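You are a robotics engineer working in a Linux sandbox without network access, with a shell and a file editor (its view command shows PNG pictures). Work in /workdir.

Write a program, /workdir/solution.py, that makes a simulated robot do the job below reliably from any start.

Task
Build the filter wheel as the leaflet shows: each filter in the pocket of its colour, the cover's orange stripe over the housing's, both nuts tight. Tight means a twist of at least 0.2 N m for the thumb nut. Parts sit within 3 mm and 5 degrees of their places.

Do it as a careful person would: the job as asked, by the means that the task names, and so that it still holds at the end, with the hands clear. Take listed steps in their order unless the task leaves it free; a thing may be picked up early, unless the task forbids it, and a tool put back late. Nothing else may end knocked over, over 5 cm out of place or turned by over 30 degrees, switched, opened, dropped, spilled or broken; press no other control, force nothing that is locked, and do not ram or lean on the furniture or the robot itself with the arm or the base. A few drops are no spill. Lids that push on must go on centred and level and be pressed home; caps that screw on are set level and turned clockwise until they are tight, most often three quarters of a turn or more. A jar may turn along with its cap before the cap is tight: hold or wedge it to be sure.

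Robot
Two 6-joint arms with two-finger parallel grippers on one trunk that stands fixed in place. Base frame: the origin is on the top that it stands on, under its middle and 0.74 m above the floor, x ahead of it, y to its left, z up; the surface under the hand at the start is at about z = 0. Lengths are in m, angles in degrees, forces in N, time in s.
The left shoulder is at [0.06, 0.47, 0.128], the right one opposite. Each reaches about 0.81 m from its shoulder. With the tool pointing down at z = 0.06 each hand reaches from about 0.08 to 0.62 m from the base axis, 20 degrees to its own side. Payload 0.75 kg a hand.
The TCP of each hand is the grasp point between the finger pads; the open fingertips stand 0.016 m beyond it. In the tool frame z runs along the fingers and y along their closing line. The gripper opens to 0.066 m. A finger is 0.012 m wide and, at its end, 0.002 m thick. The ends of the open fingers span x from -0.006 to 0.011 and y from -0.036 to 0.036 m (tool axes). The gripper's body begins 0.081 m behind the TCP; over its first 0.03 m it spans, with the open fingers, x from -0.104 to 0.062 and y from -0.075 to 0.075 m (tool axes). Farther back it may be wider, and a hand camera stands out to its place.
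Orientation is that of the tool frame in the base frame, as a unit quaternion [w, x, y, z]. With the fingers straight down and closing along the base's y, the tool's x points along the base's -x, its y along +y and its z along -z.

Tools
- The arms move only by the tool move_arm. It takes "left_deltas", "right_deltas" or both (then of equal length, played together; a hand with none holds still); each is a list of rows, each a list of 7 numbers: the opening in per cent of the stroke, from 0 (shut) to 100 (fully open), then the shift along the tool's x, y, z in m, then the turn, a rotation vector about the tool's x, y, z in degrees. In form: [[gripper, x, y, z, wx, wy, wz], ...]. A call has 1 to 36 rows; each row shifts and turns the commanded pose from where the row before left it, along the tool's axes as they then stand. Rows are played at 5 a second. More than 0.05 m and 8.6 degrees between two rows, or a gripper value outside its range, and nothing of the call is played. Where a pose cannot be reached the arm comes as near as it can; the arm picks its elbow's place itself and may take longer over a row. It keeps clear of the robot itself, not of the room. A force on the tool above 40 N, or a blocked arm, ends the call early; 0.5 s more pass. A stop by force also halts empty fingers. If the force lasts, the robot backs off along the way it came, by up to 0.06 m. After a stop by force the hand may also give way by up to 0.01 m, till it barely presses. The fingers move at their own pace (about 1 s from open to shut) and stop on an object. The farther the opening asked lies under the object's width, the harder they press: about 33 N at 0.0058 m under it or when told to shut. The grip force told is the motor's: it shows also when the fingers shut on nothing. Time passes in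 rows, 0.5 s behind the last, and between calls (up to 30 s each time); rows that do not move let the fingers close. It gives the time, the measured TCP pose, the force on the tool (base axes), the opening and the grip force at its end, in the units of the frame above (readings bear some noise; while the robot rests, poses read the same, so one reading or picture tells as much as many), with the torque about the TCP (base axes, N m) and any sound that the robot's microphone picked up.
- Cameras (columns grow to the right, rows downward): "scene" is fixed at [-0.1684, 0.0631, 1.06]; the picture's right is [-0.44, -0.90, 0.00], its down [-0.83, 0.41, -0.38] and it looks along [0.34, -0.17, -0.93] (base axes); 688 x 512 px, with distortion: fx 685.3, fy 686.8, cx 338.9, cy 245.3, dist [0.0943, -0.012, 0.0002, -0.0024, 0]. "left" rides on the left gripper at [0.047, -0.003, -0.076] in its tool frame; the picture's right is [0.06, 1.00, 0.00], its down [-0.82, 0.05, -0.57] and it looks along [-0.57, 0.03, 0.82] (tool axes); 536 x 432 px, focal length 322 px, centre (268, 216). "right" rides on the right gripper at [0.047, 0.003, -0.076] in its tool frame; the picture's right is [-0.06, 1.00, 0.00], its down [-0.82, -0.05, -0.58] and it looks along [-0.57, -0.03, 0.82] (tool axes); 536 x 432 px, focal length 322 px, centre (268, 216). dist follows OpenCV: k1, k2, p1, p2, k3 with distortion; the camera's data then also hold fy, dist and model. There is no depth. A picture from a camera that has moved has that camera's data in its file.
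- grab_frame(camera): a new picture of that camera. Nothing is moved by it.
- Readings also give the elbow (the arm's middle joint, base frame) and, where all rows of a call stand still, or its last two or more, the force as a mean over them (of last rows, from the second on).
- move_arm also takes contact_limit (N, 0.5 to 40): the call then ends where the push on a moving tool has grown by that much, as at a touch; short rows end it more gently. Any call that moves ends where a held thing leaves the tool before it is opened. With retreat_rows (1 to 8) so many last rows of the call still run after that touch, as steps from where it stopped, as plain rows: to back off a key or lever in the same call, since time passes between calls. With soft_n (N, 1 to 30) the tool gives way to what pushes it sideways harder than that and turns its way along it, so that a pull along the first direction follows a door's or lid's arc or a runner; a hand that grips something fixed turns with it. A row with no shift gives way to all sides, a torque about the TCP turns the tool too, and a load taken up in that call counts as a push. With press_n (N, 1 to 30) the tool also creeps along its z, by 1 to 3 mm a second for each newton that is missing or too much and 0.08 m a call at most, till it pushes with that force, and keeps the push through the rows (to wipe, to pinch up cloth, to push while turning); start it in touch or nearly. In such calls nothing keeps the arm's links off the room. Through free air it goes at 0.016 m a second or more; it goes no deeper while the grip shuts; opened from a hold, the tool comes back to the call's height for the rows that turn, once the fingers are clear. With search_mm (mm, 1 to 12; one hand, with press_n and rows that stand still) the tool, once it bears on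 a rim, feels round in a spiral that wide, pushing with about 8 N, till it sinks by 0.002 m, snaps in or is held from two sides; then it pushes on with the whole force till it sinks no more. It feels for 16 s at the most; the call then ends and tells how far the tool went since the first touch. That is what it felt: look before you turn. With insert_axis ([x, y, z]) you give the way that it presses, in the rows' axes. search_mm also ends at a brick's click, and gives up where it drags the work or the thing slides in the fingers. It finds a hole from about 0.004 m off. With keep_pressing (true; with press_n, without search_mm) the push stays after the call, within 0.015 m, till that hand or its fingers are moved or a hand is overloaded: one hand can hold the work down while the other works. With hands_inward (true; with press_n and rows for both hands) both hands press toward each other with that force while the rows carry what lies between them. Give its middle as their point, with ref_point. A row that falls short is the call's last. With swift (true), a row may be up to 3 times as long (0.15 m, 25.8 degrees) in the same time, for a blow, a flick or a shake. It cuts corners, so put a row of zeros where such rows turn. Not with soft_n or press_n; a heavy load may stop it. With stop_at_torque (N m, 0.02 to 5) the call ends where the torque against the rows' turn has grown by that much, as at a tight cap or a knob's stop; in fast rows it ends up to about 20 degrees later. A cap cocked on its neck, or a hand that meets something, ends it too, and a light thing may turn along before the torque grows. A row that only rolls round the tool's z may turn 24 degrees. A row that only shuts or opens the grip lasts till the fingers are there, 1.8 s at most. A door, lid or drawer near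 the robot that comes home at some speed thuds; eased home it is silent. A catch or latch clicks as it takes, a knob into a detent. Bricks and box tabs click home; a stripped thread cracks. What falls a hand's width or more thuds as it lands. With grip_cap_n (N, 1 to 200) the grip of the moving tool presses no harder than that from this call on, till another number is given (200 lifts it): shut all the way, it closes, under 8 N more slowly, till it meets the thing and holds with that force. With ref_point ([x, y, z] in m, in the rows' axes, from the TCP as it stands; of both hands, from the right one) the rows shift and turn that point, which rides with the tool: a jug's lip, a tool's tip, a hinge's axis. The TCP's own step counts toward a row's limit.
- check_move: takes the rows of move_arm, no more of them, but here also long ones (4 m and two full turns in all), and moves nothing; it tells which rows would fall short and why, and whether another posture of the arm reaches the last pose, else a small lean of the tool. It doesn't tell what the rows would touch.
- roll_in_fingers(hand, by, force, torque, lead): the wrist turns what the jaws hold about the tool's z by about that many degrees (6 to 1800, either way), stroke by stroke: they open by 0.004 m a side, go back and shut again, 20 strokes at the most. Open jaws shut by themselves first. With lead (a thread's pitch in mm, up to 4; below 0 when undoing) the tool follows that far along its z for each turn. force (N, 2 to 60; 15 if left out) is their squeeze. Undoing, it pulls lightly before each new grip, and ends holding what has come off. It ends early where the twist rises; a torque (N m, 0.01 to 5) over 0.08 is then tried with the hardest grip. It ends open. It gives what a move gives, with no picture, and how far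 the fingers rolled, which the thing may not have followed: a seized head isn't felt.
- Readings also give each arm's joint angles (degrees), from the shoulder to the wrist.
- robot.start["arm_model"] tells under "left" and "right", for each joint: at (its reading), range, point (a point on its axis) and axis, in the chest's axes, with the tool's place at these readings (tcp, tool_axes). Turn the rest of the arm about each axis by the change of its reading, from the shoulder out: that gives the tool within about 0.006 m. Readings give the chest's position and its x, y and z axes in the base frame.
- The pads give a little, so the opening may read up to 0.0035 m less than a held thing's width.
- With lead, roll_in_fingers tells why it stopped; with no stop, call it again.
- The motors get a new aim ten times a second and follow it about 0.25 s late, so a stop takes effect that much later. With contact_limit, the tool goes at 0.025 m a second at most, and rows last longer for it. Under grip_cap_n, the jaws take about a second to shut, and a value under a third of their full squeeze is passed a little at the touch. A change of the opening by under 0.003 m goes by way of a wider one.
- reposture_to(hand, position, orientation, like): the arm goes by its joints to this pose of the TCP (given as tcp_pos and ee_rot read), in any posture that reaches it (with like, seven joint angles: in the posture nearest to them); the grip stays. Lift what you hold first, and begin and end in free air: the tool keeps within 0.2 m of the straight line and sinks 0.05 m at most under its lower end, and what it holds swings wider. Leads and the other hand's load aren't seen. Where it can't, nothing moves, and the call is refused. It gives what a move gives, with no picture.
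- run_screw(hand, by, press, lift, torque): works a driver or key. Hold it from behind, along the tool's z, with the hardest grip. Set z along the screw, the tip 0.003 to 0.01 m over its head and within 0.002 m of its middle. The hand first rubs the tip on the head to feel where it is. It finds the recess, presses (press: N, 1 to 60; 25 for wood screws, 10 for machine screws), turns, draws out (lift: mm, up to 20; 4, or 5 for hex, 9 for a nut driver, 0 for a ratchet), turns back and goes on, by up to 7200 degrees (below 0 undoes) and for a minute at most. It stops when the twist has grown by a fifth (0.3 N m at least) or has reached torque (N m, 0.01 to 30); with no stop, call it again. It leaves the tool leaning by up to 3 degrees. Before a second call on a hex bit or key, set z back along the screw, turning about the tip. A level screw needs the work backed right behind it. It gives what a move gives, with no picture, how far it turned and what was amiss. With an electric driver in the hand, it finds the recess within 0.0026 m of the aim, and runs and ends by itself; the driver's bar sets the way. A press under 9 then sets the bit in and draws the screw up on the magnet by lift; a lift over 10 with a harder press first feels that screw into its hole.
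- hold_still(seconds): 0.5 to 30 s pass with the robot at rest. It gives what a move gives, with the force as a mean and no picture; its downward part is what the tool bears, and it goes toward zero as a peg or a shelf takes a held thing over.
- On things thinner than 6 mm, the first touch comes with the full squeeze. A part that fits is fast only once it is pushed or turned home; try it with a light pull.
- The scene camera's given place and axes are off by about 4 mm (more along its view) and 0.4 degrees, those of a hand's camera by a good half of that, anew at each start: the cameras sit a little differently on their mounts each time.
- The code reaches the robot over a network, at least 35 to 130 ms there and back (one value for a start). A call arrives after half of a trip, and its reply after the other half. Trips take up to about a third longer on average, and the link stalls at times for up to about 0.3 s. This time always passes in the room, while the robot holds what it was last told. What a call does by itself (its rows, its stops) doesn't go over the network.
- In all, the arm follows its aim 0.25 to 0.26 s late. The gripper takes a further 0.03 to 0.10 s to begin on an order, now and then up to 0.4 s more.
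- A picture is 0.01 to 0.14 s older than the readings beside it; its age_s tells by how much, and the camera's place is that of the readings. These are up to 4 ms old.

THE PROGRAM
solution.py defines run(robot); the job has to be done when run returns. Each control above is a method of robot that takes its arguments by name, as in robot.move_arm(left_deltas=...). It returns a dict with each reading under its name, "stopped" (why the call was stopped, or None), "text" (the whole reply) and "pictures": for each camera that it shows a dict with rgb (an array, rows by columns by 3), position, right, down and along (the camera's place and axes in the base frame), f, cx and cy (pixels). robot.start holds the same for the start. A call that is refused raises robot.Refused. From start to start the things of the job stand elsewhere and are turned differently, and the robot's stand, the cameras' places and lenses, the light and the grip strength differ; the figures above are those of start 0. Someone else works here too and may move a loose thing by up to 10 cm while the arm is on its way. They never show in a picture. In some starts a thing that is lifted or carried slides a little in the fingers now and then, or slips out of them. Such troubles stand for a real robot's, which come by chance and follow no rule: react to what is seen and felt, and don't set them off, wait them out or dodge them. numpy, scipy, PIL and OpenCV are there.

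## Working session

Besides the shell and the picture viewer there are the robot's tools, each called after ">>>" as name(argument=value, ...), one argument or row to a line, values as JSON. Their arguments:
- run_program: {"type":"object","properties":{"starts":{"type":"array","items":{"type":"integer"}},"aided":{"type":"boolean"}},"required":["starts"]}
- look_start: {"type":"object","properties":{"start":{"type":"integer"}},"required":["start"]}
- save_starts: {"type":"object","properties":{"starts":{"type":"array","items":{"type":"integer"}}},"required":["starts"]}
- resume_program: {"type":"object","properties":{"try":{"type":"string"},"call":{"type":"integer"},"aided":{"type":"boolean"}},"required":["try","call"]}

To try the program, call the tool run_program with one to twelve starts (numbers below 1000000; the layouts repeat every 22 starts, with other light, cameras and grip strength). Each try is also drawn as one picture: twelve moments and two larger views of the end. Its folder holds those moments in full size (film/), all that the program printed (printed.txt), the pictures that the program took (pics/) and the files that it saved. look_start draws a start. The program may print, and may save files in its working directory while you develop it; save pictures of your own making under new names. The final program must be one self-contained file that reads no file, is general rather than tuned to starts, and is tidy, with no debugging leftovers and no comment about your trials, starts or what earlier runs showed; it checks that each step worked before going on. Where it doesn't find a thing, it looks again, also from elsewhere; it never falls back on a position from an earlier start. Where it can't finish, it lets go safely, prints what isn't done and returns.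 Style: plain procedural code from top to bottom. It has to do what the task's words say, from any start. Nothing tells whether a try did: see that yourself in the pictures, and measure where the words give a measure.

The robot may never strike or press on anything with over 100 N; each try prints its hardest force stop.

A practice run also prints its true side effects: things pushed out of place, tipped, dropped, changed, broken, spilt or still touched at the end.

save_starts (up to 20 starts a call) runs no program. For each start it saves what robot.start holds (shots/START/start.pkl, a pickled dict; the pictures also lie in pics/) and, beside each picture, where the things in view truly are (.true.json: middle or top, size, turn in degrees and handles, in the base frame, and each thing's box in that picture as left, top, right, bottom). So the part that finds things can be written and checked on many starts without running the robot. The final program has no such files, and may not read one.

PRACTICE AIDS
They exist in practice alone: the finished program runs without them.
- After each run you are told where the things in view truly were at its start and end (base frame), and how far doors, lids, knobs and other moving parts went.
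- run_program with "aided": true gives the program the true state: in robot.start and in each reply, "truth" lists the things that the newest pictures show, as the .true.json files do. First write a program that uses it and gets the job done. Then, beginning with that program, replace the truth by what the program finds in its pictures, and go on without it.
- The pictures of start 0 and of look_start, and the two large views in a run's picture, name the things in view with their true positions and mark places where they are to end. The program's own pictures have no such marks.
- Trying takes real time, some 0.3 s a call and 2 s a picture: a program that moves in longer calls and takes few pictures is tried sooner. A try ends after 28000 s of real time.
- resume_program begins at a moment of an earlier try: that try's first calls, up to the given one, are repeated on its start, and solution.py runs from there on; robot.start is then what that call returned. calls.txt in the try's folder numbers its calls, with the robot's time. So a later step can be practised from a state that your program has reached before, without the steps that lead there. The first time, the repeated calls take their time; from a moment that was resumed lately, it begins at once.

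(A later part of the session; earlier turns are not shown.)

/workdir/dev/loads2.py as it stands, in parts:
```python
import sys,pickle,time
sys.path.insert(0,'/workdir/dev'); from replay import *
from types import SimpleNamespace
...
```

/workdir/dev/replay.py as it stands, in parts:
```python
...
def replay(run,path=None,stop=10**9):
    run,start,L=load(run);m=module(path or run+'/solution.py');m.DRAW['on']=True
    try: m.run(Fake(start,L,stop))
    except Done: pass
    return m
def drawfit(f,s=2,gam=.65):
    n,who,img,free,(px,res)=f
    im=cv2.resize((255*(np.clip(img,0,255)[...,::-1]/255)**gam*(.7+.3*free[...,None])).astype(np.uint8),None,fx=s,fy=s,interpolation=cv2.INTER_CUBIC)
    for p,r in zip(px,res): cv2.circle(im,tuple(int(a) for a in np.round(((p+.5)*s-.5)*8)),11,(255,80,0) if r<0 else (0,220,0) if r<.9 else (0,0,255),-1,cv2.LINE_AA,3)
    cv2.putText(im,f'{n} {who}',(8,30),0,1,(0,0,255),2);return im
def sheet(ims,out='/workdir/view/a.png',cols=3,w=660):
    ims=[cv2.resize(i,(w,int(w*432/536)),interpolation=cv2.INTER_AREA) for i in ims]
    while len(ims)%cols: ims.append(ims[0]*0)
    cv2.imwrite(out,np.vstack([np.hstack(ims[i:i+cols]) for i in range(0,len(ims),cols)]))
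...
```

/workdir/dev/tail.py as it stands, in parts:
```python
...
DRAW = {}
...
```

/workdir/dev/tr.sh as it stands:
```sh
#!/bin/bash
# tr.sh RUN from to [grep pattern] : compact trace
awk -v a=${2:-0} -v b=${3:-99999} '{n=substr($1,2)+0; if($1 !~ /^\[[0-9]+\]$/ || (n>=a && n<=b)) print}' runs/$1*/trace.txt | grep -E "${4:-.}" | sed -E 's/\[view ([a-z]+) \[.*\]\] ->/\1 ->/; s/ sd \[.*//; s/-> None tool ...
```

```bash
cd /workdir; W=230 dev/tr.sh 026_start1121 30 56 'choose_grip|fit_part|settle|shift_up|check_load|set_open|sits_well|>' | cut -c1-200
```

```text
[30] settle left True calls 2 goal [ 72. 217.58 54.1 ] miss [ 0.25 -0.85 -0.9 ] [ 0.08 -0.11 0.09]
[31] fit_part [view disc [<69.5 217.5 1.8 y152.8 t0.2>] 3] -> fit<69.2 217.3 1.8 y152.8 t0.3> n=279 s=1.00 
[33] settle left True calls 2 goal [ 71.71 217.36 54.11] miss [-0.36 -0.71 0.38] [-0.23 -0.04 -0.13]
[34] shift_up [left -24.62] -> True tool<71.6 216.3 29.2 y0.2 t0.2> op=44.8 F=[-0.5, -0.4, 3.1] Tz=-0.04
[35] set_opening [left 0] tool<71.4 217.4 28.1 y0.1 t0.2> op=29.5 F=[-0.3, -3.3, 5.7] Tz=-0.03
[36] shift_up [left 50 10] -> True tool<71.7 221.4 69.9 y-0.0 t1.6> op=29.5 F=[-1.1, -0.6, -9.3] Tz=-0.03 held=[ 2.29 -0.15 26.28] part<69.4 222.0 43.6 y152.6 t1.4>
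[36] pick_up [disc grip(left cost=0.5 yaw=0 lean=0 from=<70.8 218.5 0.0 y152.0 t0.0> seat=<277.1 -30.4 12.0 y0.2 t0.0>)] -> True 
[39] settle left True calls 2 goal [275.18 -31.43 70.29] miss [ 0.23 -0.83 0.45] [ 0.04 0.2 -0.12]
[40] fit_part [view disc [<277.0 -29.5 43.6 y0.3 t0.2>] 3] -> fit<277.1 -29.5 43.4 y0.2 t0.2> n=208 s=0.96 
[40] check_load [left] -> view tool<275.0 -30.6 69.8 y-152.4 t0.2> op=29.5 F=[0.5, -1.5, 3.6] Tz=-0.02 held=[ 2.43 -0.08 26.41] part<277.1 -29.5 43.4 y0.2 t0.2>
[43] settle left True calls 3 goal [275. -31.4 70.42] miss [ 0.14 0.21 -1.06] [-0.12 0.1 -0.08]
[44] > move_arm stopped in row 8 (left hand): the force on the tool changed by as much as was asked; the commanded pose now lies on the row's line, as far along as the tool got | clock: 109.9 / stoppe
[44] shift_up [left -36.56 3] -> False tool<274.7 -31.3 62.6 y-152.1 t0.4> op=29.0 F=[-5.3, 14.8, -4.0] Tz=-0.03 held=[ 2.43 -0.08 26.41] part<276.7 -30.2 36.2 y0.4 t0.1>
[45] fit_part [view disc [<276.7 -30.2 36.2 y0.4 t0.1>] 3] -> fit<276.9 -30.0 36.0 y-3.1 t0.7> n=206 s=0.95 
[45] check_load [left] -> view tool<274.7 -31.3 62.6 y-152.1 t0.4> op=29.0 F=[-5.3, 14.8, -4.0] Tz=-0.03 held=[ 2.68 -0.24 26.6 ] part<276.9 -30.0 36.0 y-3.1 t0.7>
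[46] shift_up [left 40.00 10] -> True tool<274.5 -31.4 94.9 y-152.2 t0.8> op=29.0 F=[-4.1, 10.0, -6.2] Tz=0.04 held=[ 2.68 -0.24 26.6 ] part<276.5 -29.7 68.3 y-3.2 t1.7>
[49] settle left True calls 3 goal [274.71 -31.63 70.6 ] miss [-0.8 -0.08 -0.11] [-0.16 -0.09 -0.15]
[50] fit_part [view disc [<276.4 -30.8 44.1 y0.3 t0.2>] 3] -> fit<276.4 -30.8 44.1 y0.3 t0.2> n=206 s=0.95 
[50] check_load [left] -> view tool<274.0 -32.0 70.7 y-148.7 t1.1> op=29.0 F=[-3.6, 9.0, -2.0] Tz=-0.04 held=[ 2.68 -0.23 26.6 ] part<276.4 -30.8 44.1 y0.3 t0.2>
[56] settle left True calls 6 goal [274.73 -31.63 70.6 ] miss [-0.24 -0.18 -0.31] [-0.17 0.04 0.07]
```

>>> run_program(
  starts=[2200,2201,2202,2203,2204,2205,2206,2207,2208,2209,2210,2211],
  aided=true,
)

```text
start 2200: the program ran to its end; ended at 836 s after 404 calls; force stops 0; side effects: none; picture: runs/027_start2200/film.png
truly, at the start (base frame, m): filter disc middle [0.29, 0.213, 0.012], turned -83.0 degrees; red filter middle [0.338, -0.104, 0.009], turned 142.0 degrees; yellow filter middle [0.156, -0.155, 0.009], turned 135.0 degrees; green filter middle [0.092, 0.298, 0.009], turned -122.0 degrees; blue filter middle [0.073, -0.139, 0.009], turned 7.0 degrees; purple filter middle [0.087, 0.173, 0.009], turned 139.0 degrees; clear cover middle [0.263, -0.341, 0.011], turned 157.0 degrees; thumb nut middle [0.015, 0.09, 0.008], turned -22.0 degrees; thumb nut middle [0.145, 0.182, 0.008], turned -180.0 degrees; leaflet middle [0.523, -0.057, 0.133], turned -85.0 degrees
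truly, at the end (base frame, m): filter disc middle [0.225, 0.02, 0.023], turned -90.0 degrees; red filter middle [0.266, 0.02, 0.023], turned 91.0 degrees; yellow filter middle [0.237, -0.02, 0.023], turned -8.0 degrees; green filter middle [0.191, -0.004, 0.023], turned 173.0 degrees; blue filter middle [0.191, 0.045, 0.023], turned 45.0 degrees; purple filter middle [0.238, 0.059, 0.023], turned -69.0 degrees; clear cover middle [0.224, 0.021, 0.043], turned -90.0 degrees; thumb nut middle [0.165, 0.08, 0.045], turned -143.0 degrees; thumb nut middle [0.285, -0.04, 0.045], turned 46.0 degrees; leaflet middle [0.523, -0.057, 0.133], turned -85.0 degrees
The filter wheel is built.
calls 404 clock 835.7 cpu 38.0

start 2201: the program ran to its end; ended at 976 s after 501 calls; force stops 0; side effects: none; picture: runs/027_start2201/film.png
truly, at the start (base frame, m): filter disc middle [0.32, 0.191, 0.012], turned -100.0 degrees; red filter middle [0.127, -0.357, 0.009], turned -92.0 degrees; yellow filter middle [0.32, -0.442, 0.009], turned -1.0 degrees; green filter middle [0.246, 0.323, 0.009], turned -158.0 degrees; blue filter middle [0.161, -0.208, 0.009], turned -87.0 degrees; purple filter middle [0.036, 0.191, 0.009], turned 64.0 degrees; clear cover middle [0.326, -0.265, 0.011], turned 6.0 degrees; thumb nut middle [0.168, 0.005, 0.008], turned 16.0 degrees; thumb nut middle [0.186, 0.053, 0.008], turned -4.0 degrees
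truly, at the end (base frame, m): filter disc middle [0.275, -0.03, 0.023], turned -90.0 degrees; red filter middle [0.317, -0.031, 0.023], turned 9.0 degrees; yellow filter middle [0.287, -0.07, 0.023], turned -83.0 degrees; green filter middle [0.241, -0.054, 0.023], turned 96.0 degrees; blue filter middle [0.241, -0.005, 0.023], turned -12.0 degrees; purple filter middle [0.288, 0.009, 0.023], turned -135.0 degrees; clear cover middle [0.275, -0.029, 0.043], turned -90.0 degrees; thumb nut middle [0.335, -0.09, 0.045], turned 145.0 degrees; thumb nut middle [0.215, 0.03, 0.045], turned -28.0 degrees
The filter wheel is built.
calls 501 clock 976.3 cpu 39.5

start 2202: the program ran to its end; ended at 846 s after 428 calls; force stops 0; side effects: none; picture: runs/027_start2202/film.png
truly, at the start (base frame, m): filter disc middle [0.481, 0.321, 0.012], turned -55.0 degrees; red filter middle [0.098, -0.32, 0.009], turned -16.0 degrees; yellow filter middle [0.218, -0.135, 0.009], turned 32.0 degrees; green filter middle [0.252, 0.182, 0.009], turned -66.0 degrees; blue filter middle [0.232, -0.384, 0.009], turned -111.0 degrees; purple filter middle [0.39, 0.196, 0.009], turned -29.0 degrees; clear cover middle [0.366, -0.224, 0.011], turned -163.0 degrees; thumb nut middle [0.141, 0.132, 0.008], turned 17.0 degrees; thumb nut middle [0.334, 0.199, 0.008], turned 66.0 degrees; leaflet middle [0.629, -0.038, 0.133], turned -97.0 degrees
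truly, at the end (base frame, m): filter disc middle [0.275, 0.02, 0.023], turned -90.0 degrees; red filter middle [0.317, 0.019, 0.023], turned -87.0 degrees; yellow filter middle [0.288, -0.02, 0.023], turned -99.0 degrees; green filter middle [0.241, -0.005, 0.023], turned -151.0 degrees; blue filter middle [0.241, 0.045, 0.023], turned 4.0 degrees; purple filter middle [0.288, 0.06, 0.023], turned 86.0 degrees; clear cover middle [0.274, 0.02, 0.043], turned -90.0 degrees; thumb nut middle [0.215, 0.08, 0.045], turned 37.0 degrees; thumb nut middle [0.335, -0.04, 0.045], turned 138.0 degrees
The filter wheel is built.
calls 428 clock 845.6 cpu 42.4

start 2203: the program ran to its end; ended at 932 s after 452 calls; force stops 0; side effects: none; picture: runs/027_start2203/film.png
truly, at the start (base frame, m): filter disc middle [0.286, 0.16, 0.012], turned 73.0 degrees; red filter middle [0.089, -0.326, 0.009], turned 20.0 degrees; yellow filter middle [0.306, -0.196, 0.009], turned -100.0 degrees; green filter middle [0.199, 0.356, 0.009], turned -124.0 degrees; blue filter middle [0.12, -0.109, 0.009], turned 159.0 degrees; purple filter middle [0.065, 0.141, 0.009], turned -178.0 degrees; clear cover middle [0.342, -0.356, 0.011], turned -92.0 degrees; thumb nut middle [0.085, 0.048, 0.008], turned -108.0 degrees; thumb nut middle [0.223, 0.286, 0.008], turned 111.0 degrees; leaflet middle [0.571, -0.047, 0.133], turned -92.0 degrees
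truly, at the end (base frame, m): filter disc middle [0.275, -0.03, 0.023], turned -90.0 degrees; red filter middle [0.317, -0.029, 0.023], turned -62.0 degrees; yellow filter middle [0.288, -0.069, 0.023], turned 135.0 degrees; green filter middle [0.241, -0.054, 0.023], turned -135.0 degrees; blue filter middle [0.241, -0.005, 0.023], turned -136.0 degrees; purple filter middle [0.288, 0.01, 0.023], turned -4.0 degrees; clear cover middle [0.275, -0.03, 0.043], turned -90.0 degrees; thumb nut middle [0.335, -0.09, 0.045], turned -34.0 degrees; thumb nut middle [0.215, 0.03, 0.045], turned 100.0 degrees
The filter wheel is built.
calls 452 clock 931.8 cpu 44.5

start 2204: the program ran to its end; ended at 1011 s after 522 calls; force stops 0; side effects: none; picture: runs/027_start2204/film.png
truly, at the start (base frame, m): filter disc middle [0.215, 0.21, 0.012], turned -46.0 degrees; red filter middle [0.336, 0.243, 0.009], turned -86.0 degrees; yellow filter middle [0.104, 0.037, 0.009], turned 18.0 degrees; green filter middle [0.205, 0.417, 0.009], turned -114.0 degrees; blue filter middle [0.182, -0.16, 0.009], turned 119.0 degrees; purple filter middle [0.247, 0.355, 0.009], turned 43.0 degrees; clear cover middle [0.37, -0.203, 0.011], turned -91.0 degrees; thumb nut middle [0.379, 0.36, 0.008], turned 115.0 degrees; thumb nut middle [0.421, 0.29, 0.008], turned 138.0 degrees; leaflet middle [0.621, 0.154, 0.133], turned -105.0 degrees
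truly, at the end (base frame, m): filter disc middle [0.275, 0.07, 0.023], turned -90.0 degrees; red filter middle [0.317, 0.07, 0.023], turned 36.0 degrees; yellow filter middle [0.288, 0.03, 0.023], turned 29.0 degrees; green filter middle [0.241, 0.045, 0.023], turned 119.0 degrees; blue filter middle [0.241, 0.095, 0.023], turned -92.0 degrees; purple filter middle [0.288, 0.11, 0.023], turned 148.0 degrees; clear cover middle [0.274, 0.07, 0.043], turned -90.0 degrees; thumb nut middle [0.335, 0.01, 0.045], turned -77.0 degrees; thumb nut middle [0.215, 0.13, 0.045], turned 102.0 degrees; leaflet middle [0.621, 0.154, 0.133], turned -105.0 degrees
The filter wheel is built.
calls 522 clock 1011.4 cpu 47.6

start 2205: the program ran to its end; ended at 1631 s after 1243 calls; force stops 0; side effects: none; picture: runs/027_start2205/film.png
truly, at the start (base frame, m): filter disc middle [0.379, 0.121, 0.012], turned 93.0 degrees; red filter middle [0.114, -0.155, 0.009], turned 72.0 degrees; yellow filter middle [0.111, -0.272, 0.009], turned 40.0 degrees; green filter middle [0.164, 0.207, 0.009], turned -53.0 degrees; blue filter middle [0.105, -0.353, 0.009], turned -117.0 degrees; purple filter middle [0.268, 0.243, 0.009], turned 36.0 degrees; clear cover middle [0.364, -0.356, 0.011], turned 95.0 degrees; thumb nut middle [0.166, 0.083, 0.008], turned 56.0 degrees; thumb nut middle [0.237, 0.18, 0.008], turned 87.0 degrees
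truly, at the end (base frame, m): filter disc middle [0.275, -0.03, 0.023], turned -86.0 degrees; red filter middle [0.317, -0.027, 0.023], turned -4.0 degrees; yellow filter middle [0.291, -0.068, 0.023], turned 136.0 degrees; green filter middle [0.243, -0.056, 0.023], turned 138.0 degrees; blue filter middle [0.104, -0.353, 0.009], turned -121.0 degrees; purple filter middle [0.268, 0.243, 0.009], turned 36.0 degrees; clear cover middle [0.364, -0.356, 0.011], turned 95.0 degrees; thumb nut middle [0.166, 0.083, 0.008], turned 56.0 degrees; thumb nut middle [0.237, 0.18, 0.008], turned 87.0 degrees
Not finished: the blue filter lies where no hand can take it. Not yet in place: blue, purple, cover, nut, nut.
calls 1243 clock 1631.4 cpu 100.8

start 2206: the program ran to its end; ended at 885 s after 438 calls; force stops 0; side effects: none; picture: runs/027_start2206/film.png
truly, at the start (base frame, m): filter disc middle [0.342, 0.145, 0.012], turned 15.0 degrees; red filter middle [0.177, -0.364, 0.009], turned 162.0 degrees; yellow filter middle [0.093, -0.072, 0.009], turned -93.0 degrees; green filter middle [0.09, 0.2, 0.009], turned -19.0 degrees; blue filter middle [0.354, -0.145, 0.009], turned -93.0 degrees; purple filter middle [0.473, 0.259, 0.009], turned -63.0 degrees; clear cover middle [0.315, -0.316, 0.011], turned -163.0 degrees; thumb nut middle [0.155, 0.316, 0.008], turned -149.0 degrees; thumb nut middle [0.155, -0.066, 0.008], turned -156.0 degrees; leaflet middle [0.6, -0.069, 0.133], turned -90.0 degrees
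truly, at the end (base frame, m): filter disc middle [0.275, -0.03, 0.023], turned -89.0 degrees; red filter middle [0.317, -0.029, 0.023], turned 121.0 degrees; yellow filter middle [0.289, -0.069, 0.023], turned 116.0 degrees; green filter middle [0.242, -0.055, 0.023], turned -83.0 degrees; blue filter middle [0.241, -0.007, 0.023], turned -17.0 degrees; purple filter middle [0.287, 0.01, 0.023], turned 44.0 degrees; clear cover middle [0.274, -0.031, 0.043], turned -90.0 degrees; thumb nut middle [0.215, 0.03, 0.045], turned -152.0 degrees; thumb nut middle [0.335, -0.09, 0.045], turned -61.0 degrees
The filter wheel is built.
calls 438 clock 884.8 cpu 40.8

start 2207: the program ran to its end; ended at 913 s after 457 calls; force stops 0; side effects: none; picture: runs/027_start2207/film.png
truly, at the start (base frame, m): filter disc middle [0.416, 0.085, 0.012], turned -76.0 degrees; red filter middle [0.087, -0.301, 0.009], turned 5.0 degrees; yellow filter middle [0.159, -0.167, 0.009], turned -87.0 degrees; green filter middle [0.297, 0.205, 0.009], turned -154.0 degrees; blue filter middle [0.271, -0.421, 0.009], turned 0.0 degrees; purple filter middle [0.173, 0.373, 0.009], turned -141.0 degrees; clear cover middle [0.323, -0.201, 0.011], turned -67.0 degrees; thumb nut middle [0.167, 0.031, 0.008], turned -110.0 degrees; thumb nut middle [0.387, 0.272, 0.008], turned 44.0 degrees; leaflet middle [0.625, -0.026, 0.133], turned -87.0 degrees
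truly, at the end (base frame, m): filter disc middle [0.275, -0.03, 0.023], turned -91.0 degrees; red filter middle [0.317, -0.031, 0.023], turned -77.0 degrees; yellow filter middle [0.287, -0.07, 0.023], turned 130.0 degrees; green filter middle [0.241, -0.054, 0.023], turned 110.0 degrees; blue filter middle [0.241, -0.005, 0.023], turned 133.0 degrees; purple filter middle [0.289, 0.01, 0.023], turned -27.0 degrees; clear cover middle [0.275, -0.029, 0.043], turned -90.0 degrees; thumb nut middle [0.335, -0.09, 0.045], turned 2.0 degrees; thumb nut middle [0.215, 0.03, 0.045], turned 13.0 degrees
The filter wheel is built.
calls 457 clock 912.7 cpu 36.7

start 2208: the program ran to its end; ended at 864 s after 399 calls; force stops 0; side effects: none; picture: runs/027_start2208/film.png
truly, at the start (base frame, m): filter disc middle [0.3, 0.182, 0.012], turned -122.0 degrees; red filter middle [0.236, -0.342, 0.009], turned -40.0 degrees; yellow filter middle [0.055, -0.175, 0.009], turned -117.0 degrees; green filter middle [0.02, 0.099, 0.009], turned -169.0 degrees; blue filter middle [0.277, -0.272, 0.009], turned 140.0 degrees; purple filter middle [0.416, 0.007, 0.009], turned 156.0 degrees; clear cover middle [0.401, -0.192, 0.011], turned 0.0 degrees; thumb nut middle [0.082, 0.018, 0.008], turned -149.0 degrees; thumb nut middle [0.327, 0.309, 0.008], turned -37.0 degrees; leaflet middle [0.619, 0.066, 0.133], turned -93.0 degrees
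truly, at the end (base frame, m): filter disc middle [0.275, 0.02, 0.023], turned -91.0 degrees; red filter middle [0.317, 0.019, 0.023], turned -80.0 degrees; yellow filter middle [0.288, -0.02, 0.023], turned 81.0 degrees; green filter middle [0.241, -0.004, 0.023], turned -66.0 degrees; blue filter middle [0.242, 0.045, 0.023], turned -117.0 degrees; purple filter middle [0.288, 0.059, 0.023], turned -73.0 degrees; clear cover middle [0.275, 0.021, 0.043], turned -90.0 degrees; thumb nut middle [0.215, 0.08, 0.045], turned 146.0 degrees; thumb nut middle [0.335, -0.04, 0.045], turned 30.0 degrees
The filter wheel is built.
calls 399 clock 864.0 cpu 40.2

start 2209: the program ran to its end; ended at 1038 s after 546 calls; force stops 0; side effects: none; picture: runs/027_start2209/film.png
truly, at the start (base frame, m): filter disc middle [0.334, 0.16, 0.012], turned -162.0 degrees; red filter middle [0.188, -0.427, 0.009], turned -179.0 degrees; yellow filter middle [0.134, -0.363, 0.009], turned 51.0 degrees; green filter middle [0.195, 0.214, 0.009], turned -163.0 degrees; blue filter middle [0.064, -0.186, 0.009], turned -83.0 degrees; purple filter middle [0.224, 0.28, 0.009], turned 24.0 degrees; clear cover middle [0.323, -0.226, 0.011], turned -29.0 degrees; thumb nut middle [0.334, 0.321, 0.008], turned -26.0 degrees; thumb nut middle [0.278, 0.287, 0.008], turned -177.0 degrees; leaflet middle [0.613, -0.043, 0.133], turned -83.0 degrees
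truly, at the end (base frame, m): filter disc middle [0.275, -0.03, 0.023], turned -91.0 degrees; red filter middle [0.317, -0.031, 0.023], turned 160.0 degrees; yellow filter middle [0.287, -0.07, 0.023], turned 87.0 degrees; green filter middle [0.241, -0.054, 0.023], turned 112.0 degrees; blue filter middle [0.241, -0.005, 0.023], turned -30.0 degrees; purple filter middle [0.288, 0.009, 0.023], turned 146.0 degrees; clear cover middle [0.276, -0.03, 0.043], turned -90.0 degrees; thumb nut middle [0.335, -0.09, 0.045], turned 75.0 degrees; thumb nut middle [0.339, -0.115, 0.013], turned 2.0 degrees
Not finished: the nut is nowhere to be seen. Not yet in place: nut.
calls 546 clock 1038.3 cpu 57.4

start 2210: the program ran to its end; ended at 2142 s after 1220 calls; force stops 0; side effects: none; picture: runs/027_start2210/film.png
truly, at the start (base frame, m): filter disc middle [0.363, 0.11, 0.012], turned -155.0 degrees; red filter middle [0.381, -0.057, 0.009], turned -103.0 degrees; yellow filter middle [0.174, -0.17, 0.009], turned 12.0 degrees; green filter middle [0.25, 0.339, 0.009], turned 107.0 degrees; blue filter middle [0.104, -0.29, 0.009], turned -155.0 degrees; purple filter middle [0.21, 0.23, 0.009], turned -26.0 degrees; clear cover middle [0.339, -0.368, 0.011], turned -41.0 degrees; thumb nut middle [0.225, 0.117, 0.008], turned 154.0 degrees; thumb nut middle [0.132, 0.009, 0.008], turned 153.0 degrees
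truly, at the end (base frame, m): filter disc middle [0.275, -0.03, 0.023], turned -89.0 degrees; red filter middle [0.317, -0.029, 0.023], turned 85.0 degrees; yellow filter middle [0.158, -0.156, 0.009], turned 12.0 degrees; green filter middle [0.25, 0.339, 0.009], turned 107.0 degrees; blue filter middle [0.104, -0.29, 0.009], turned -155.0 degrees; purple filter middle [0.21, 0.23, 0.009], turned -26.0 degrees; clear cover middle [0.339, -0.368, 0.011], turned -41.0 degrees; thumb nut middle [0.225, 0.117, 0.008], turned 154.0 degrees; thumb nut middle [0.132, 0.009, 0.008], turned 153.0 degrees; ramp block middle [0.226, 0.835, 0.029], turned -90.0 degrees
Not finished: the yellow filter would not go into its place. Not yet in place: yellow, green, blue, purple, cover, nut, nut.
calls 1220 clock 2141.6 cpu 102.8

start 2211: the program ran to its end; ended at 802 s after 375 calls; force stops 0; side effects: none; picture: runs/027_start2211/film.png
truly, at the start (base frame, m): filter disc middle [0.339, 0.166, 0.012], turned -142.0 degrees; red filter middle [0.036, -0.253, 0.009], turned 27.0 degrees; yellow filter middle [0.127, -0.28, 0.009], turned 19.0 degrees; green filter middle [0.344, 0.365, 0.009], turned 71.0 degrees; blue filter middle [0.031, -0.197, 0.009], turned -18.0 degrees; purple filter middle [0.202, 0.271, 0.009], turned -106.0 degrees; clear cover middle [0.306, -0.317, 0.011], turned 54.0 degrees; thumb nut middle [0.064, 0.172, 0.008], turned 87.0 degrees; thumb nut middle [0.096, 0.252, 0.008], turned -103.0 degrees; leaflet middle [0.555, -0.056, 0.133], turned -94.0 degrees
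truly, at the end (base frame, m): filter disc middle [0.225, 0.02, 0.023], turned -89.0 degrees; red filter middle [0.267, 0.021, 0.023], turned -75.0 degrees; yellow filter middle [0.239, -0.019, 0.023], turned -121.0 degrees; green filter middle [0.192, -0.005, 0.023], turned -53.0 degrees; blue filter middle [0.191, 0.044, 0.023], turned 30.0 degrees; purple filter middle [0.237, 0.06, 0.023], turned 14.0 degrees; clear cover middle [0.224, 0.021, 0.043], turned -90.0 degrees; thumb nut middle [0.165, 0.08, 0.045], turned 110.0 degrees; thumb nut middle [0.285, -0.04, 0.045], turned 133.0 degrees
The filter wheel is built.
calls 375 clock 802.0 cpu 35.1
```

```bash
cd /workdir; echo 2205; W=200 dev/tr.sh 027_start2205 0 9999 'choose_grip|pick_up|install|free_spot|fit_part.*blue' | tail -22 | cut -c1-200; echo; W=330 dev/tr.sh 027_start2205 120 9999 'move_arm' | head -8
```

```text
2205
[944] fit_part [view blue [<104.5 -348.1 -3.7 y70.1 t0.1>] 3] -> fit<104.5 -348.2 -3.6 y70.1 t0.1> n=105 s=0.92 
[993] choose_grip [[198 items]] -> grip(right cost=82.6 yaw=70 lean=8 from=<104.7 -349.2 0.0 y70.0 t0.0> seat=<244.0 -8.8 14.2 y145.3 t0.2>) 
[995] fit_part [view blue [<104.7 -349.2 0.0 y70.0 t0.0> <103.2 -349.8 0.0 y-0.0 t0.0>] 10] -> fit<103.2 -349.6 -5.2 y70.0 t0.4> n=125 s=0.87 
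[997] fit_part [view blue [<103.2 -349.6 -5.2 y70.0 t0.4>] 3] -> fit<103.8 -349.1 -5.7 y70.0 t0.6> n=128 s=0.89 
[1002] pick_up [blue grip(right cost=82.6 yaw=70 lean=8 from=<104.7 -349.2 0.0 y70.0 t0.0> seat=<244.0 -8.8 14.2 y145.3 t0.2>)] -> True 
[1007] fit_part [view blue [<244.3 -8.8 35.4 y145.3 t0.3>] 3] -> fit<245.5 -5.8 35.4 y145.3 t0.1> n=102 s=0.88 
[1010] fit_part [view blue [<243.7 -7.8 17.6 y145.0 t0.3>] 3] -> fit<243.7 -7.8 17.9 y145.0 t0.4> n=106 s=0.92 
[1013] fit_part [view blue [<244.3 -9.6 34.3 y145.2 t0.3>] 3] -> fit<244.2 -9.5 34.1 y145.2 t0.2> n=100 s=0.86 
[1020] fit_part [view blue [<243.6 -6.8 17.9 y144.7 t0.5>] 3] -> fit<243.6 -6.8 18.1 y144.7 t0.5> n=109 s=0.94 
[1025] fit_part [view blue [<243.1 -8.6 34.6 y145.4 t0.1>] 3] -> fit<243.1 -8.5 34.4 y145.4 t0.1> n=103 s=0.89 
[1029] fit_part [view blue [<244.7 -6.9 17.6 y144.6 t0.7>] 3] -> fit<244.7 -6.9 17.7 y144.6 t0.7> n=108 s=0.93 
[1032] fit_part [view blue [<244.1 -9.1 33.2 y145.2 t0.1>] 3] -> fit<244.1 -9.0 33.0 y145.2 t0.1> n=103 s=0.89 
[1035] fit_part [view blue [<244.1 -6.7 17.6 y144.8 t0.7>] 3] -> fit<244.2 -6.8 17.9 y144.8 t0.7> n=108 s=0.93 
[1039] fit_part [view blue [<244.6 -8.1 34.3 y145.7 t0.2>] 3] -> fit<244.6 -8.0 34.0 y145.7 t0.2> n=102 s=0.88 
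[1044] fit_part [view blue [<244.3 -7.1 17.7 y145.5 t0.8>] 3] -> fit<244.3 -7.2 17.9 y145.5 t0.8> n=108 s=0.93 
[1050] fit_part [view blue [<105.0 -349.3 20.5 y70.0 t0.2>] 3] -> fit<105.3 -348.6 18.7 y69.9 t9.1> n=68 s=0.62 
[1053] fit_part [view blue [<103.0 -350.0 -1.1 y69.8 t0.2>] 3] -> fit<102.6 -351.0 -5.6 y69.8 t0.6> n=110 s=1.00 
[1115] choose_grip [[198 items]] -> None 
[1118] free_spot [blue <107.4 -358.8 0.0 y-0.0 t0.0>] -> <110.0 0.0 0.0 y-0.0 t0.0> 
[1178] choose_grip [[396 items]] -> None 
[1181] free_spot [blue <107.4 -358.8 0.0 y-0.0 t0.0>] -> <110.0 0.0 0.0 y-0.0 t0.0> 
[1241] choose_grip [[396 items]] -> None 

[1052] > move_arm stopped in row 8 (right hand): the force on the tool changed by as much as was asked; the commanded pose now lies on the row's line, as far along as the tool got | clock: 1592.0 / stopped in row 8 (right hand): the force on the tool changed by as much as was asked; the commanded pose now lies on the row's line,
```

```bash
cd /workdir; echo 2210; W=200 dev/tr.sh 027_start2210 60 400 'choose_grip|pick_up|install|free_spot|fit_part|survey' | head -24 | cut -c1-220
```

```text
2210
[60] choose_grip [[205 items]] -> grip(right cost=0.7 yaw=180 lean=0 from=<376.4 -56.4 0.0 y-0.0 t0.0> seat=<312.9 -29.6 15.0 y-1.8 t0.2>) 
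[63] fit_part [view red [<376.4 -56.4 0.0 y-0.0 t0.0> <370.3 -56.5 0.0 y-0.0 t0.0> <375.3 -56.8 16.0 y-0.0 t0.0> <380.3 -57.2 32.0 y-0.0 t0.0>] 10] -> fit<371.8 -56.7 0.2 y0.0 t0.3> n=127 s=0.86 
[66] fit_part [view red [<371.8 -56.7 0.2 y-180.0 t0.3>] 3] -> fit<372.1 -56.1 -0.4 y-180.0 t0.4> n=134 s=0.92 
[70] pick_up [red grip(right cost=0.7 yaw=180 lean=0 from=<376.4 -56.4 0.0 y-0.0 t0.0> seat=<312.9 -29.6 15.0 y-1.8 t0.2>)] -> True 
[75] fit_part [view red [<311.9 -29.5 35.6 y-1.7 t0.4>] 3] -> fit<312.3 -26.8 35.0 y-1.7 t0.5> n=102 s=0.90 
[82] fit_part [view red [<313.1 -26.6 18.9 y-1.4 t0.5>] 3] -> fit<313.1 -26.6 19.2 y-1.4 t0.6> n=101 s=0.89 
[88] fit_part [view red [<312.6 -29.2 35.7 y-1.8 t0.2>] 3] -> fit<312.6 -29.2 35.5 y-1.8 t0.3> n=103 s=0.91 
[92] fit_part [view red [<313.2 -27.5 18.8 y-1.6 t0.6>] 3] -> fit<313.2 -27.6 19.0 y-1.6 t0.5> n=103 s=0.91 
[96] fit_part [view red [<313.2 -30.4 35.3 y-1.9 t0.2>] 3] -> fit<313.2 -30.4 35.0 y-1.9 t0.3> n=102 s=0.90 
[99] fit_part [view red [<312.2 -26.6 18.9 y-2.0 t0.6>] 3] -> fit<312.2 -26.5 19.2 y-2.0 t0.5> n=99 s=0.88 
[102] fit_part [view red [<312.3 -29.8 34.8 y-1.7 t0.2>] 3] -> fit<312.3 -29.9 34.6 y-1.7 t0.5> n=100 s=0.88 
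[105] fit_part [view red [<314.5 -26.0 18.7 y-1.8 t0.6>] 3] -> fit<314.4 -25.9 19.0 y-1.8 t0.7> n=101 s=0.89 
[110] fit_part [view red [<313.1 -28.9 35.3 y-1.9 t0.1>] 3] -> fit<313.2 -29.0 35.0 y-1.9 t0.3> n=102 s=0.90 
[118] fit_part [view red [<312.7 -26.0 18.6 y-1.6 t0.6>] 3] -> fit<312.6 -25.9 19.0 y-1.6 t0.8> n=101 s=0.89 
[124] fit_part [view red [<372.8 -55.7 21.0 y179.9 t0.3>] 3] -> fit<372.8 -55.7 21.0 y179.9 t0.4> n=105 s=0.93 
[128] fit_part [view red [<371.3 -55.7 -0.5 y180.0 t0.1>] 3] -> fit<371.2 -55.7 -0.7 y180.0 t0.1> n=108 s=0.96 
[130] free_spot [red <372.1 -56.1 0.0 y-180.0 t0.0>] -> <110.0 -60.0 0.0 y-180.0 t0.0> 
[132] choose_grip [[418 items]] -> grip(right cost=24.7 yaw=180 lean=0 from=<372.1 -56.1 0.0 y-180.0 t0.0> seat=<312.9 -29.6 15.0 y-1.8 t0.2>) 
[134] fit_part [view red [<372.1 -56.1 0.0 y-180.0 t0.0> <369.9 -57.1 0.0 y-0.0 t0.0> <374.6 -57.0 16.0 y-0.0 t0.0> <379.3 -57.0 32.0 y-0.0 t0.0>] 10] -> fit<371.2 -57.1 0.4 y-180.0 t0.4> n=127 s=0.87
[136] fit_part [view red [<371.2 -57.1 0.4 y-180.0 t0.4>] 3] -> fit<371.6 -56.2 -0.7 y180.0 t0.5> n=134 s=0.92 
[144] pick_up [red grip(right cost=24.7 yaw=180 lean=0 from=<372.1 -56.1 0.0 y-180.0 t0.0> seat=<312.9 -29.6 15.0 y-1.8 t0.2>)] -> True 
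[148] fit_part [view red [<313.1 -28.7 35.6 y-1.7 t0.3>] 3] -> fit<313.1 -25.8 35.7 y-1.7 t0.4> n=101 s=0.89 
[153] fit_part [view red [<313.0 -26.9 18.6 y-1.6 t0.6>] 3] -> fit<312.9 -26.8 18.9 y-1.6 t0.9> n=102 s=0.89 
[158] fit_part [view red [<312.1 -28.7 36.1 y-1.9 t0.2>] 3] -> fit<312.1 -28.8 35.8 y-1.9 t0.3> n=103 s=0.90 
```

```bash
cd /workdir; W=215 dev/tr.sh 027_start2210 70 100 'settle|shift_up|disc_in|>|check_load' | grep -v fit_part | cut -c1-215;  W=260 dev/tr.sh 027_start2210 0 30 'learn' | tail -1; W=200 dev/tr.sh 027_start2210 0 30 'learn|find_mount' | cut -c1-120
```

```text
[70] shift_up [right 50 10] -> True tool<366.2 -60.2 53.5 y179.9 t2.1> op=26.7 F=[0.9, 1.3, -7.2] Tz=-0.01 held=[ 2.72 0.58 25.17] part<368.4 -61.5 28.3 y179.6 t2.5>
[70] pick_up [red grip(right cost=0.7 yaw=180 lean=0 from=<376.4 -56.4 0.0 y-0.0 t0.0> seat=<312.9 -29.6 15.0 y-1.8 t0.2>)] -> True 
[74] settle right True calls 2 goal [315.85 -30.32 60.1 ] miss [ 1.02 -0.01 -0.64] [-0.15 0.08 -0.11]
[75] check_load [right] -> view tool<314.8 -30.3 60.8 y-1.4 t0.6> op=26.7 F=[1.3, 2.5, 4.8] Tz=0.07 held=[ 2.38 3.34 25.77] part<312.3 -26.8 35.0 y-1.7 t0.5>
[75] fit disc_in n=9 share=0.06 at [269.85 -28.18 13.94] yaw=-2.4 tilt=0.4 moved [-1.11 0.08 1.6 ] [ 0.15 -0.14 -0.58]
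[80] settle right True calls 5 goal [315.35 -32.98 60.72] miss [ 0.71 -0.41 0.41] [-0.01 0.1 -0.06]
[81] shift_up [right -23.10 3] -> True tool<315.5 -30.2 44.6 y-1.1 t0.5> op=26.7 F=[0.6, 0.1, 13.1] Tz=0.08 held=[ 2.38 3.34 25.77] part<313.1 -26.6 18.9 y-1.4 t0.5>
[82] check_load [right] -> view tool<315.5 -30.2 44.6 y-1.1 t0.5> op=26.7 F=[0.6, 0.1, 13.1] Tz=0.08 held=[ 2.43 3.36 25.5 ] part<313.1 -26.6 19.2 y-1.4 t0.6>
[83] shift_up [right 28.00 10] -> True tool<312.7 -35.4 51.3 y-1.5 t2.0> op=26.7 F=[-2.3, -3.0, -3.9] Tz=-0.04 held=[ 2.43 3.36 25.5 ] part<309.7 -32.6 25.7 y-1.8 t1.6>
[87] settle right True calls 4 goal [315.45 -32.97 60.45] miss [ 0.34 0.37 -0.74] [-0.15 -0.08 -0.01]
[88] check_load [right] -> view tool<315.1 -32.6 61.2 y-1.5 t0.3> op=26.7 F=[-0.2, 1.0, 4.0] Tz=0.06 held=[ 2.44 3.37 25.69] part<312.6 -29.2 35.5 y-1.8 t0.3>
[88] fit disc_in n=9 share=0.06 at [271.31 -28.59 12.94] yaw=-3.3 tilt=0.3 moved [ 0.37 -0.29 0.61] [ 0.1 0.03 -1.48]
[90] settle right True calls 2 goal [315.31 -32.96 60.67] miss [ 0.34 -0.18 0.67] [-0.07 0.18 -0.03]
[91] shift_up [right -22.85 3] -> True tool<315.7 -31.1 44.5 y-1.2 t0.4> op=26.7 F=[-0.1, -0.7, 12.7] Tz=0.1 held=[ 2.44 3.37 25.69] part<313.2 -27.5 18.8 y-1.6 t0.6>
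[92] check_load [right] -> view tool<315.7 -31.1 44.5 y-1.2 t0.4> op=26.7 F=[-0.1, -0.7, 12.7] Tz=0.1 held=[ 2.44 3.35 25.5 ] part<313.2 -27.6 19.0 y-1.6 t0.5>
[93] shift_up [right 28.00 10] -> True tool<312.5 -36.5 49.6 y-1.2 t2.1> op=26.7 F=[-0.8, -2.1, -4.5] Tz=0.01 held=[ 2.44 3.35 25.5 ] part<309.5 -33.8 24.1 y-1.5 t1.9>
[95] settle right True calls 2 goal [315.37 -32.98 60.46] miss [-0.3 -0.64 -0.3 ] [ 0.23 -0.03 0.11]
[96] check_load [right] -> view tool<315.7 -33.6 60.8 y-1.6 t0.4> op=26.7 F=[0.4, 1.2, 3.6] Tz=0.06 held=[ 2.46 3.36 25.7 ] part<313.2 -30.4 35.0 y-1.9 t0.3>
[96] fit disc_in n=11 share=0.08 at [270.42 -28.47 14.04] yaw=-2.5 tilt=0.5 moved [-0.53 -0.19 1.71] [ 0.24 -0.05 -0.73]
[97] settle right True calls 1 goal [314.75 -33.82 60.67] miss [ 0.19 0.14 -0.24] [ 0.15 -0.1 0.24]
[98] shift_up [right -23.73 3] -> True tool<314.4 -30.2 44.6 y-1.6 t0.6> op=26.7 F=[3.8, 4.1, 16.7] Tz=0.06 held=[ 2.46 3.36 25.7 ] part<312.2 -26.6 18.9 y-2.0 t0.6>
[99] check_load [right] -> view tool<314.4 -30.2 44.6 y-1.6 t0.6> op=26.7 F=[3.8, 4.1, 16.7] Tz=0.06 held=[ 2.45 3.39 25.46] part<312.2 -26.5 19.2 y-2.0 t0.5>
[100] shift_up [right 28.00 10] -> True tool<311.7 -36.3 49.4 y-1.8 t1.9> op=26.7 F=[-2.7, -3.9, -5.1] Tz=-0.02 held=[ 2.45 3.39 25.46] part<309.1 -33.6 23.9 y-2.1 t1.9>
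[28] learn_offsets [left fit<270.5 -28.9 0.8 y-1.8 t0.1> n=229 s=0.92] -> None <270.7 -27.8 0.0 y-1.7 t0.0> [ 2.04 0.01 0.83 -4.08 -1.34 -3. 2.14 -0.19 -1.02 -3.07 0.65 1.96]
[2] fit find_mount n=92 share=0.92 at [-0.5 -5.17 88.13] yaw=-87.3 tilt=34.9 moved [ 0.74 -0.8 -0.84] [ 0.34 -0.09 0.14]
[2] find_mount [left] -> True 
[4] fit find_mount n=60 share=0.60 at [ 0.76 -3.15 82.33] yaw=-94.0 tilt=35.3 moved [ 2.38 1.15 -6.75] [ 0.14 0.36 -1.39
[4] find_mount [right] -> False 
[6] fit find_mount n=58 share=0.58 at [ 0.76 -3.23 82.63] yaw=-94.0 tilt=35.3 moved [ 2.28 1.15 -6.46] [ 0.4 0.33 -1.32]
[6] find_mount [right] -> False 
[8] fit find_mount n=62 share=0.62 at [ 0.71 -3.16 82.5 ] yaw=-94.1 tilt=35.2 moved [ 2.3 1.1 -6.6] [ 0.35 0.23 -1.37]
[8] find_mount [right] -> True 
[13] learn_offsets [right fit<269.3 -28.1 -7.4 y-2.0 t3.0> n=225 s=0.88] -> None <276.9 -35.3 0.0 y-0.3 t0.0> [ 0. 0. 0.
[15] learn_offsets [right fit<269.4 -38.1 0.8 y-0.6 t1.5> n=250 s=0.79] -> None <264.3 -21.9 0.0 y-1.4 t0.0> [ 0. 0. 0. 
[17] learn_offsets [right fit<266.2 -21.9 -0.9 y-1.7 t1.0> n=227 s=0.83] -> None <265.3 -21.7 0.0 y-1.3 t0.0> [ 0. 0. 0.
[19] learn_offsets [right fit<268.1 -26.3 0.2 y-1.4 t0.4> n=225 s=0.84] -> None <263.4 -22.1 0.0 y-1.5 t0.0> [ 0. 0. 0. 
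[22] learn_offsets [left fit<265.5 -26.1 3.8 y3.3 t4.0> n=221 s=0.90] -> None <269.4 -25.5 0.0 y-1.9 t0.0> [ 1.78 0.12 0
[24] learn_offsets [left fit<270.0 -25.7 1.0 y-1.8 t0.8> n=221 s=0.80] -> None <271.0 -26.7 0.0 y-2.0 t0.0> [ 1.93 0.09 
[26] learn_offsets [left fit<269.8 -27.9 0.3 y-2.0 t0.7> n=236 s=0.84] -> None <270.0 -27.0 0.0 y-1.7 t0.0> [ 2.07 -0.16
[28] learn_offsets [left fit<270.5 -28.9 0.8 y-1.8 t0.1> n=229 s=0.92] -> None <270.7 -27.8 0.0 y-1.7 t0.0> [ 2.04 0.01 
```

```bash
cd /workdir; sed -n 50,80p dev/replay.py; grep -h "fit find_mount" runs/02[0367]*/trace.txt | sed -E 's/.*share=([0-9.]+).*moved \[(.*)\] \[(.*)\] sd.*/\1 \2/' | sort | head -12; python - <<'E'
import sys; sys.path.insert(0,'/workdir/dev'); from replay import *
import os; os.chdir('/tmp')
m=replay('027_start2210',stop=9)
ims=[drawfit(f) for f in m.DRAW['fits']]
print([i.shape for i in ims])
ims=[i[350:] if i.shape[0]>600 else i for i in ims]
cv2.imwrite('/workdir/view/a.png',np.vstack([ims[0],ims[1],ims[3]]))
E
```

```text
    n,who,img,free,(px,res)=f
    im=cv2.resize((255*(np.clip(img,0,255)[...,::-1]/255)**gam*(.7+.3*free[...,None])).astype(np.uint8),None,fx=s,fy=s,interpolation=cv2.INTER_CUBIC)
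    for p,r in zip(px,res): cv2.circle(im,tuple(int(a) for a in np.round(((p+.5)*s-.5)*8)),11,(255,80,0) if r<0 else (0,220,0) if r<.9 else (0,0,255),-1,cv2.LINE_AA,3)
    cv2.putText(im,f'{n} {who}',(8,30),0,1,(0,0,255),2);return im
def sheet(ims,out='/workdir/view/a.png',cols=3,w=660):
    ims=[cv2.resize(i,(w,int(w*432/536)),interpolation=cv2.INTER_AREA) for i in ims]
    while len(ims)%cols: ims.append(ims[0]*0)
    cv2.imwrite(out,np.vstack([np.hstack(ims[i:i+cols]) for i in range(0,len(ims),cols)]))
if __name__=='__main__':
    want=[int(a) for a in sys.argv[2:] if a.isdigit()];path=[a for a in sys.argv[2:] if a.endswith('.py')]
    m=replay(sys.argv[1],path[0] if path else None,max(want) if want else 10**9)
    ims=[drawfit(f) for f in m.DRAW.get('fits',[]) if f[0] in want]
    if ims: sheet(ims,cols=min(3,len(ims)) if len(ims)!=4 else 2,w=660 if len(ims)>4 or len(ims)==3 else 900)
0.58  2.28  1.15 -6.46
0.60  2.38  1.15 -6.75
0.62  2.3  1.1 -6.6
0.79 -1.15  0.94 -3.26
0.92  0.74 -0.8  -0.84
0.92 -2.08  2.04  2.95
0.92 -2.73 -1.83 -0.33
0.93  0.4  -2.01  4.41
0.93  0.83 -1.15  2.31
0.93  1.21  0.69 -1.37
0.93  1.31  0.43 -2.77
0.93  1.92 -2.75  1.4 
replay ends at 9 move_arm
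[(864, 1072, 3), (864, 1072, 3), (864, 1072, 3), (864, 1072, 3)]
```

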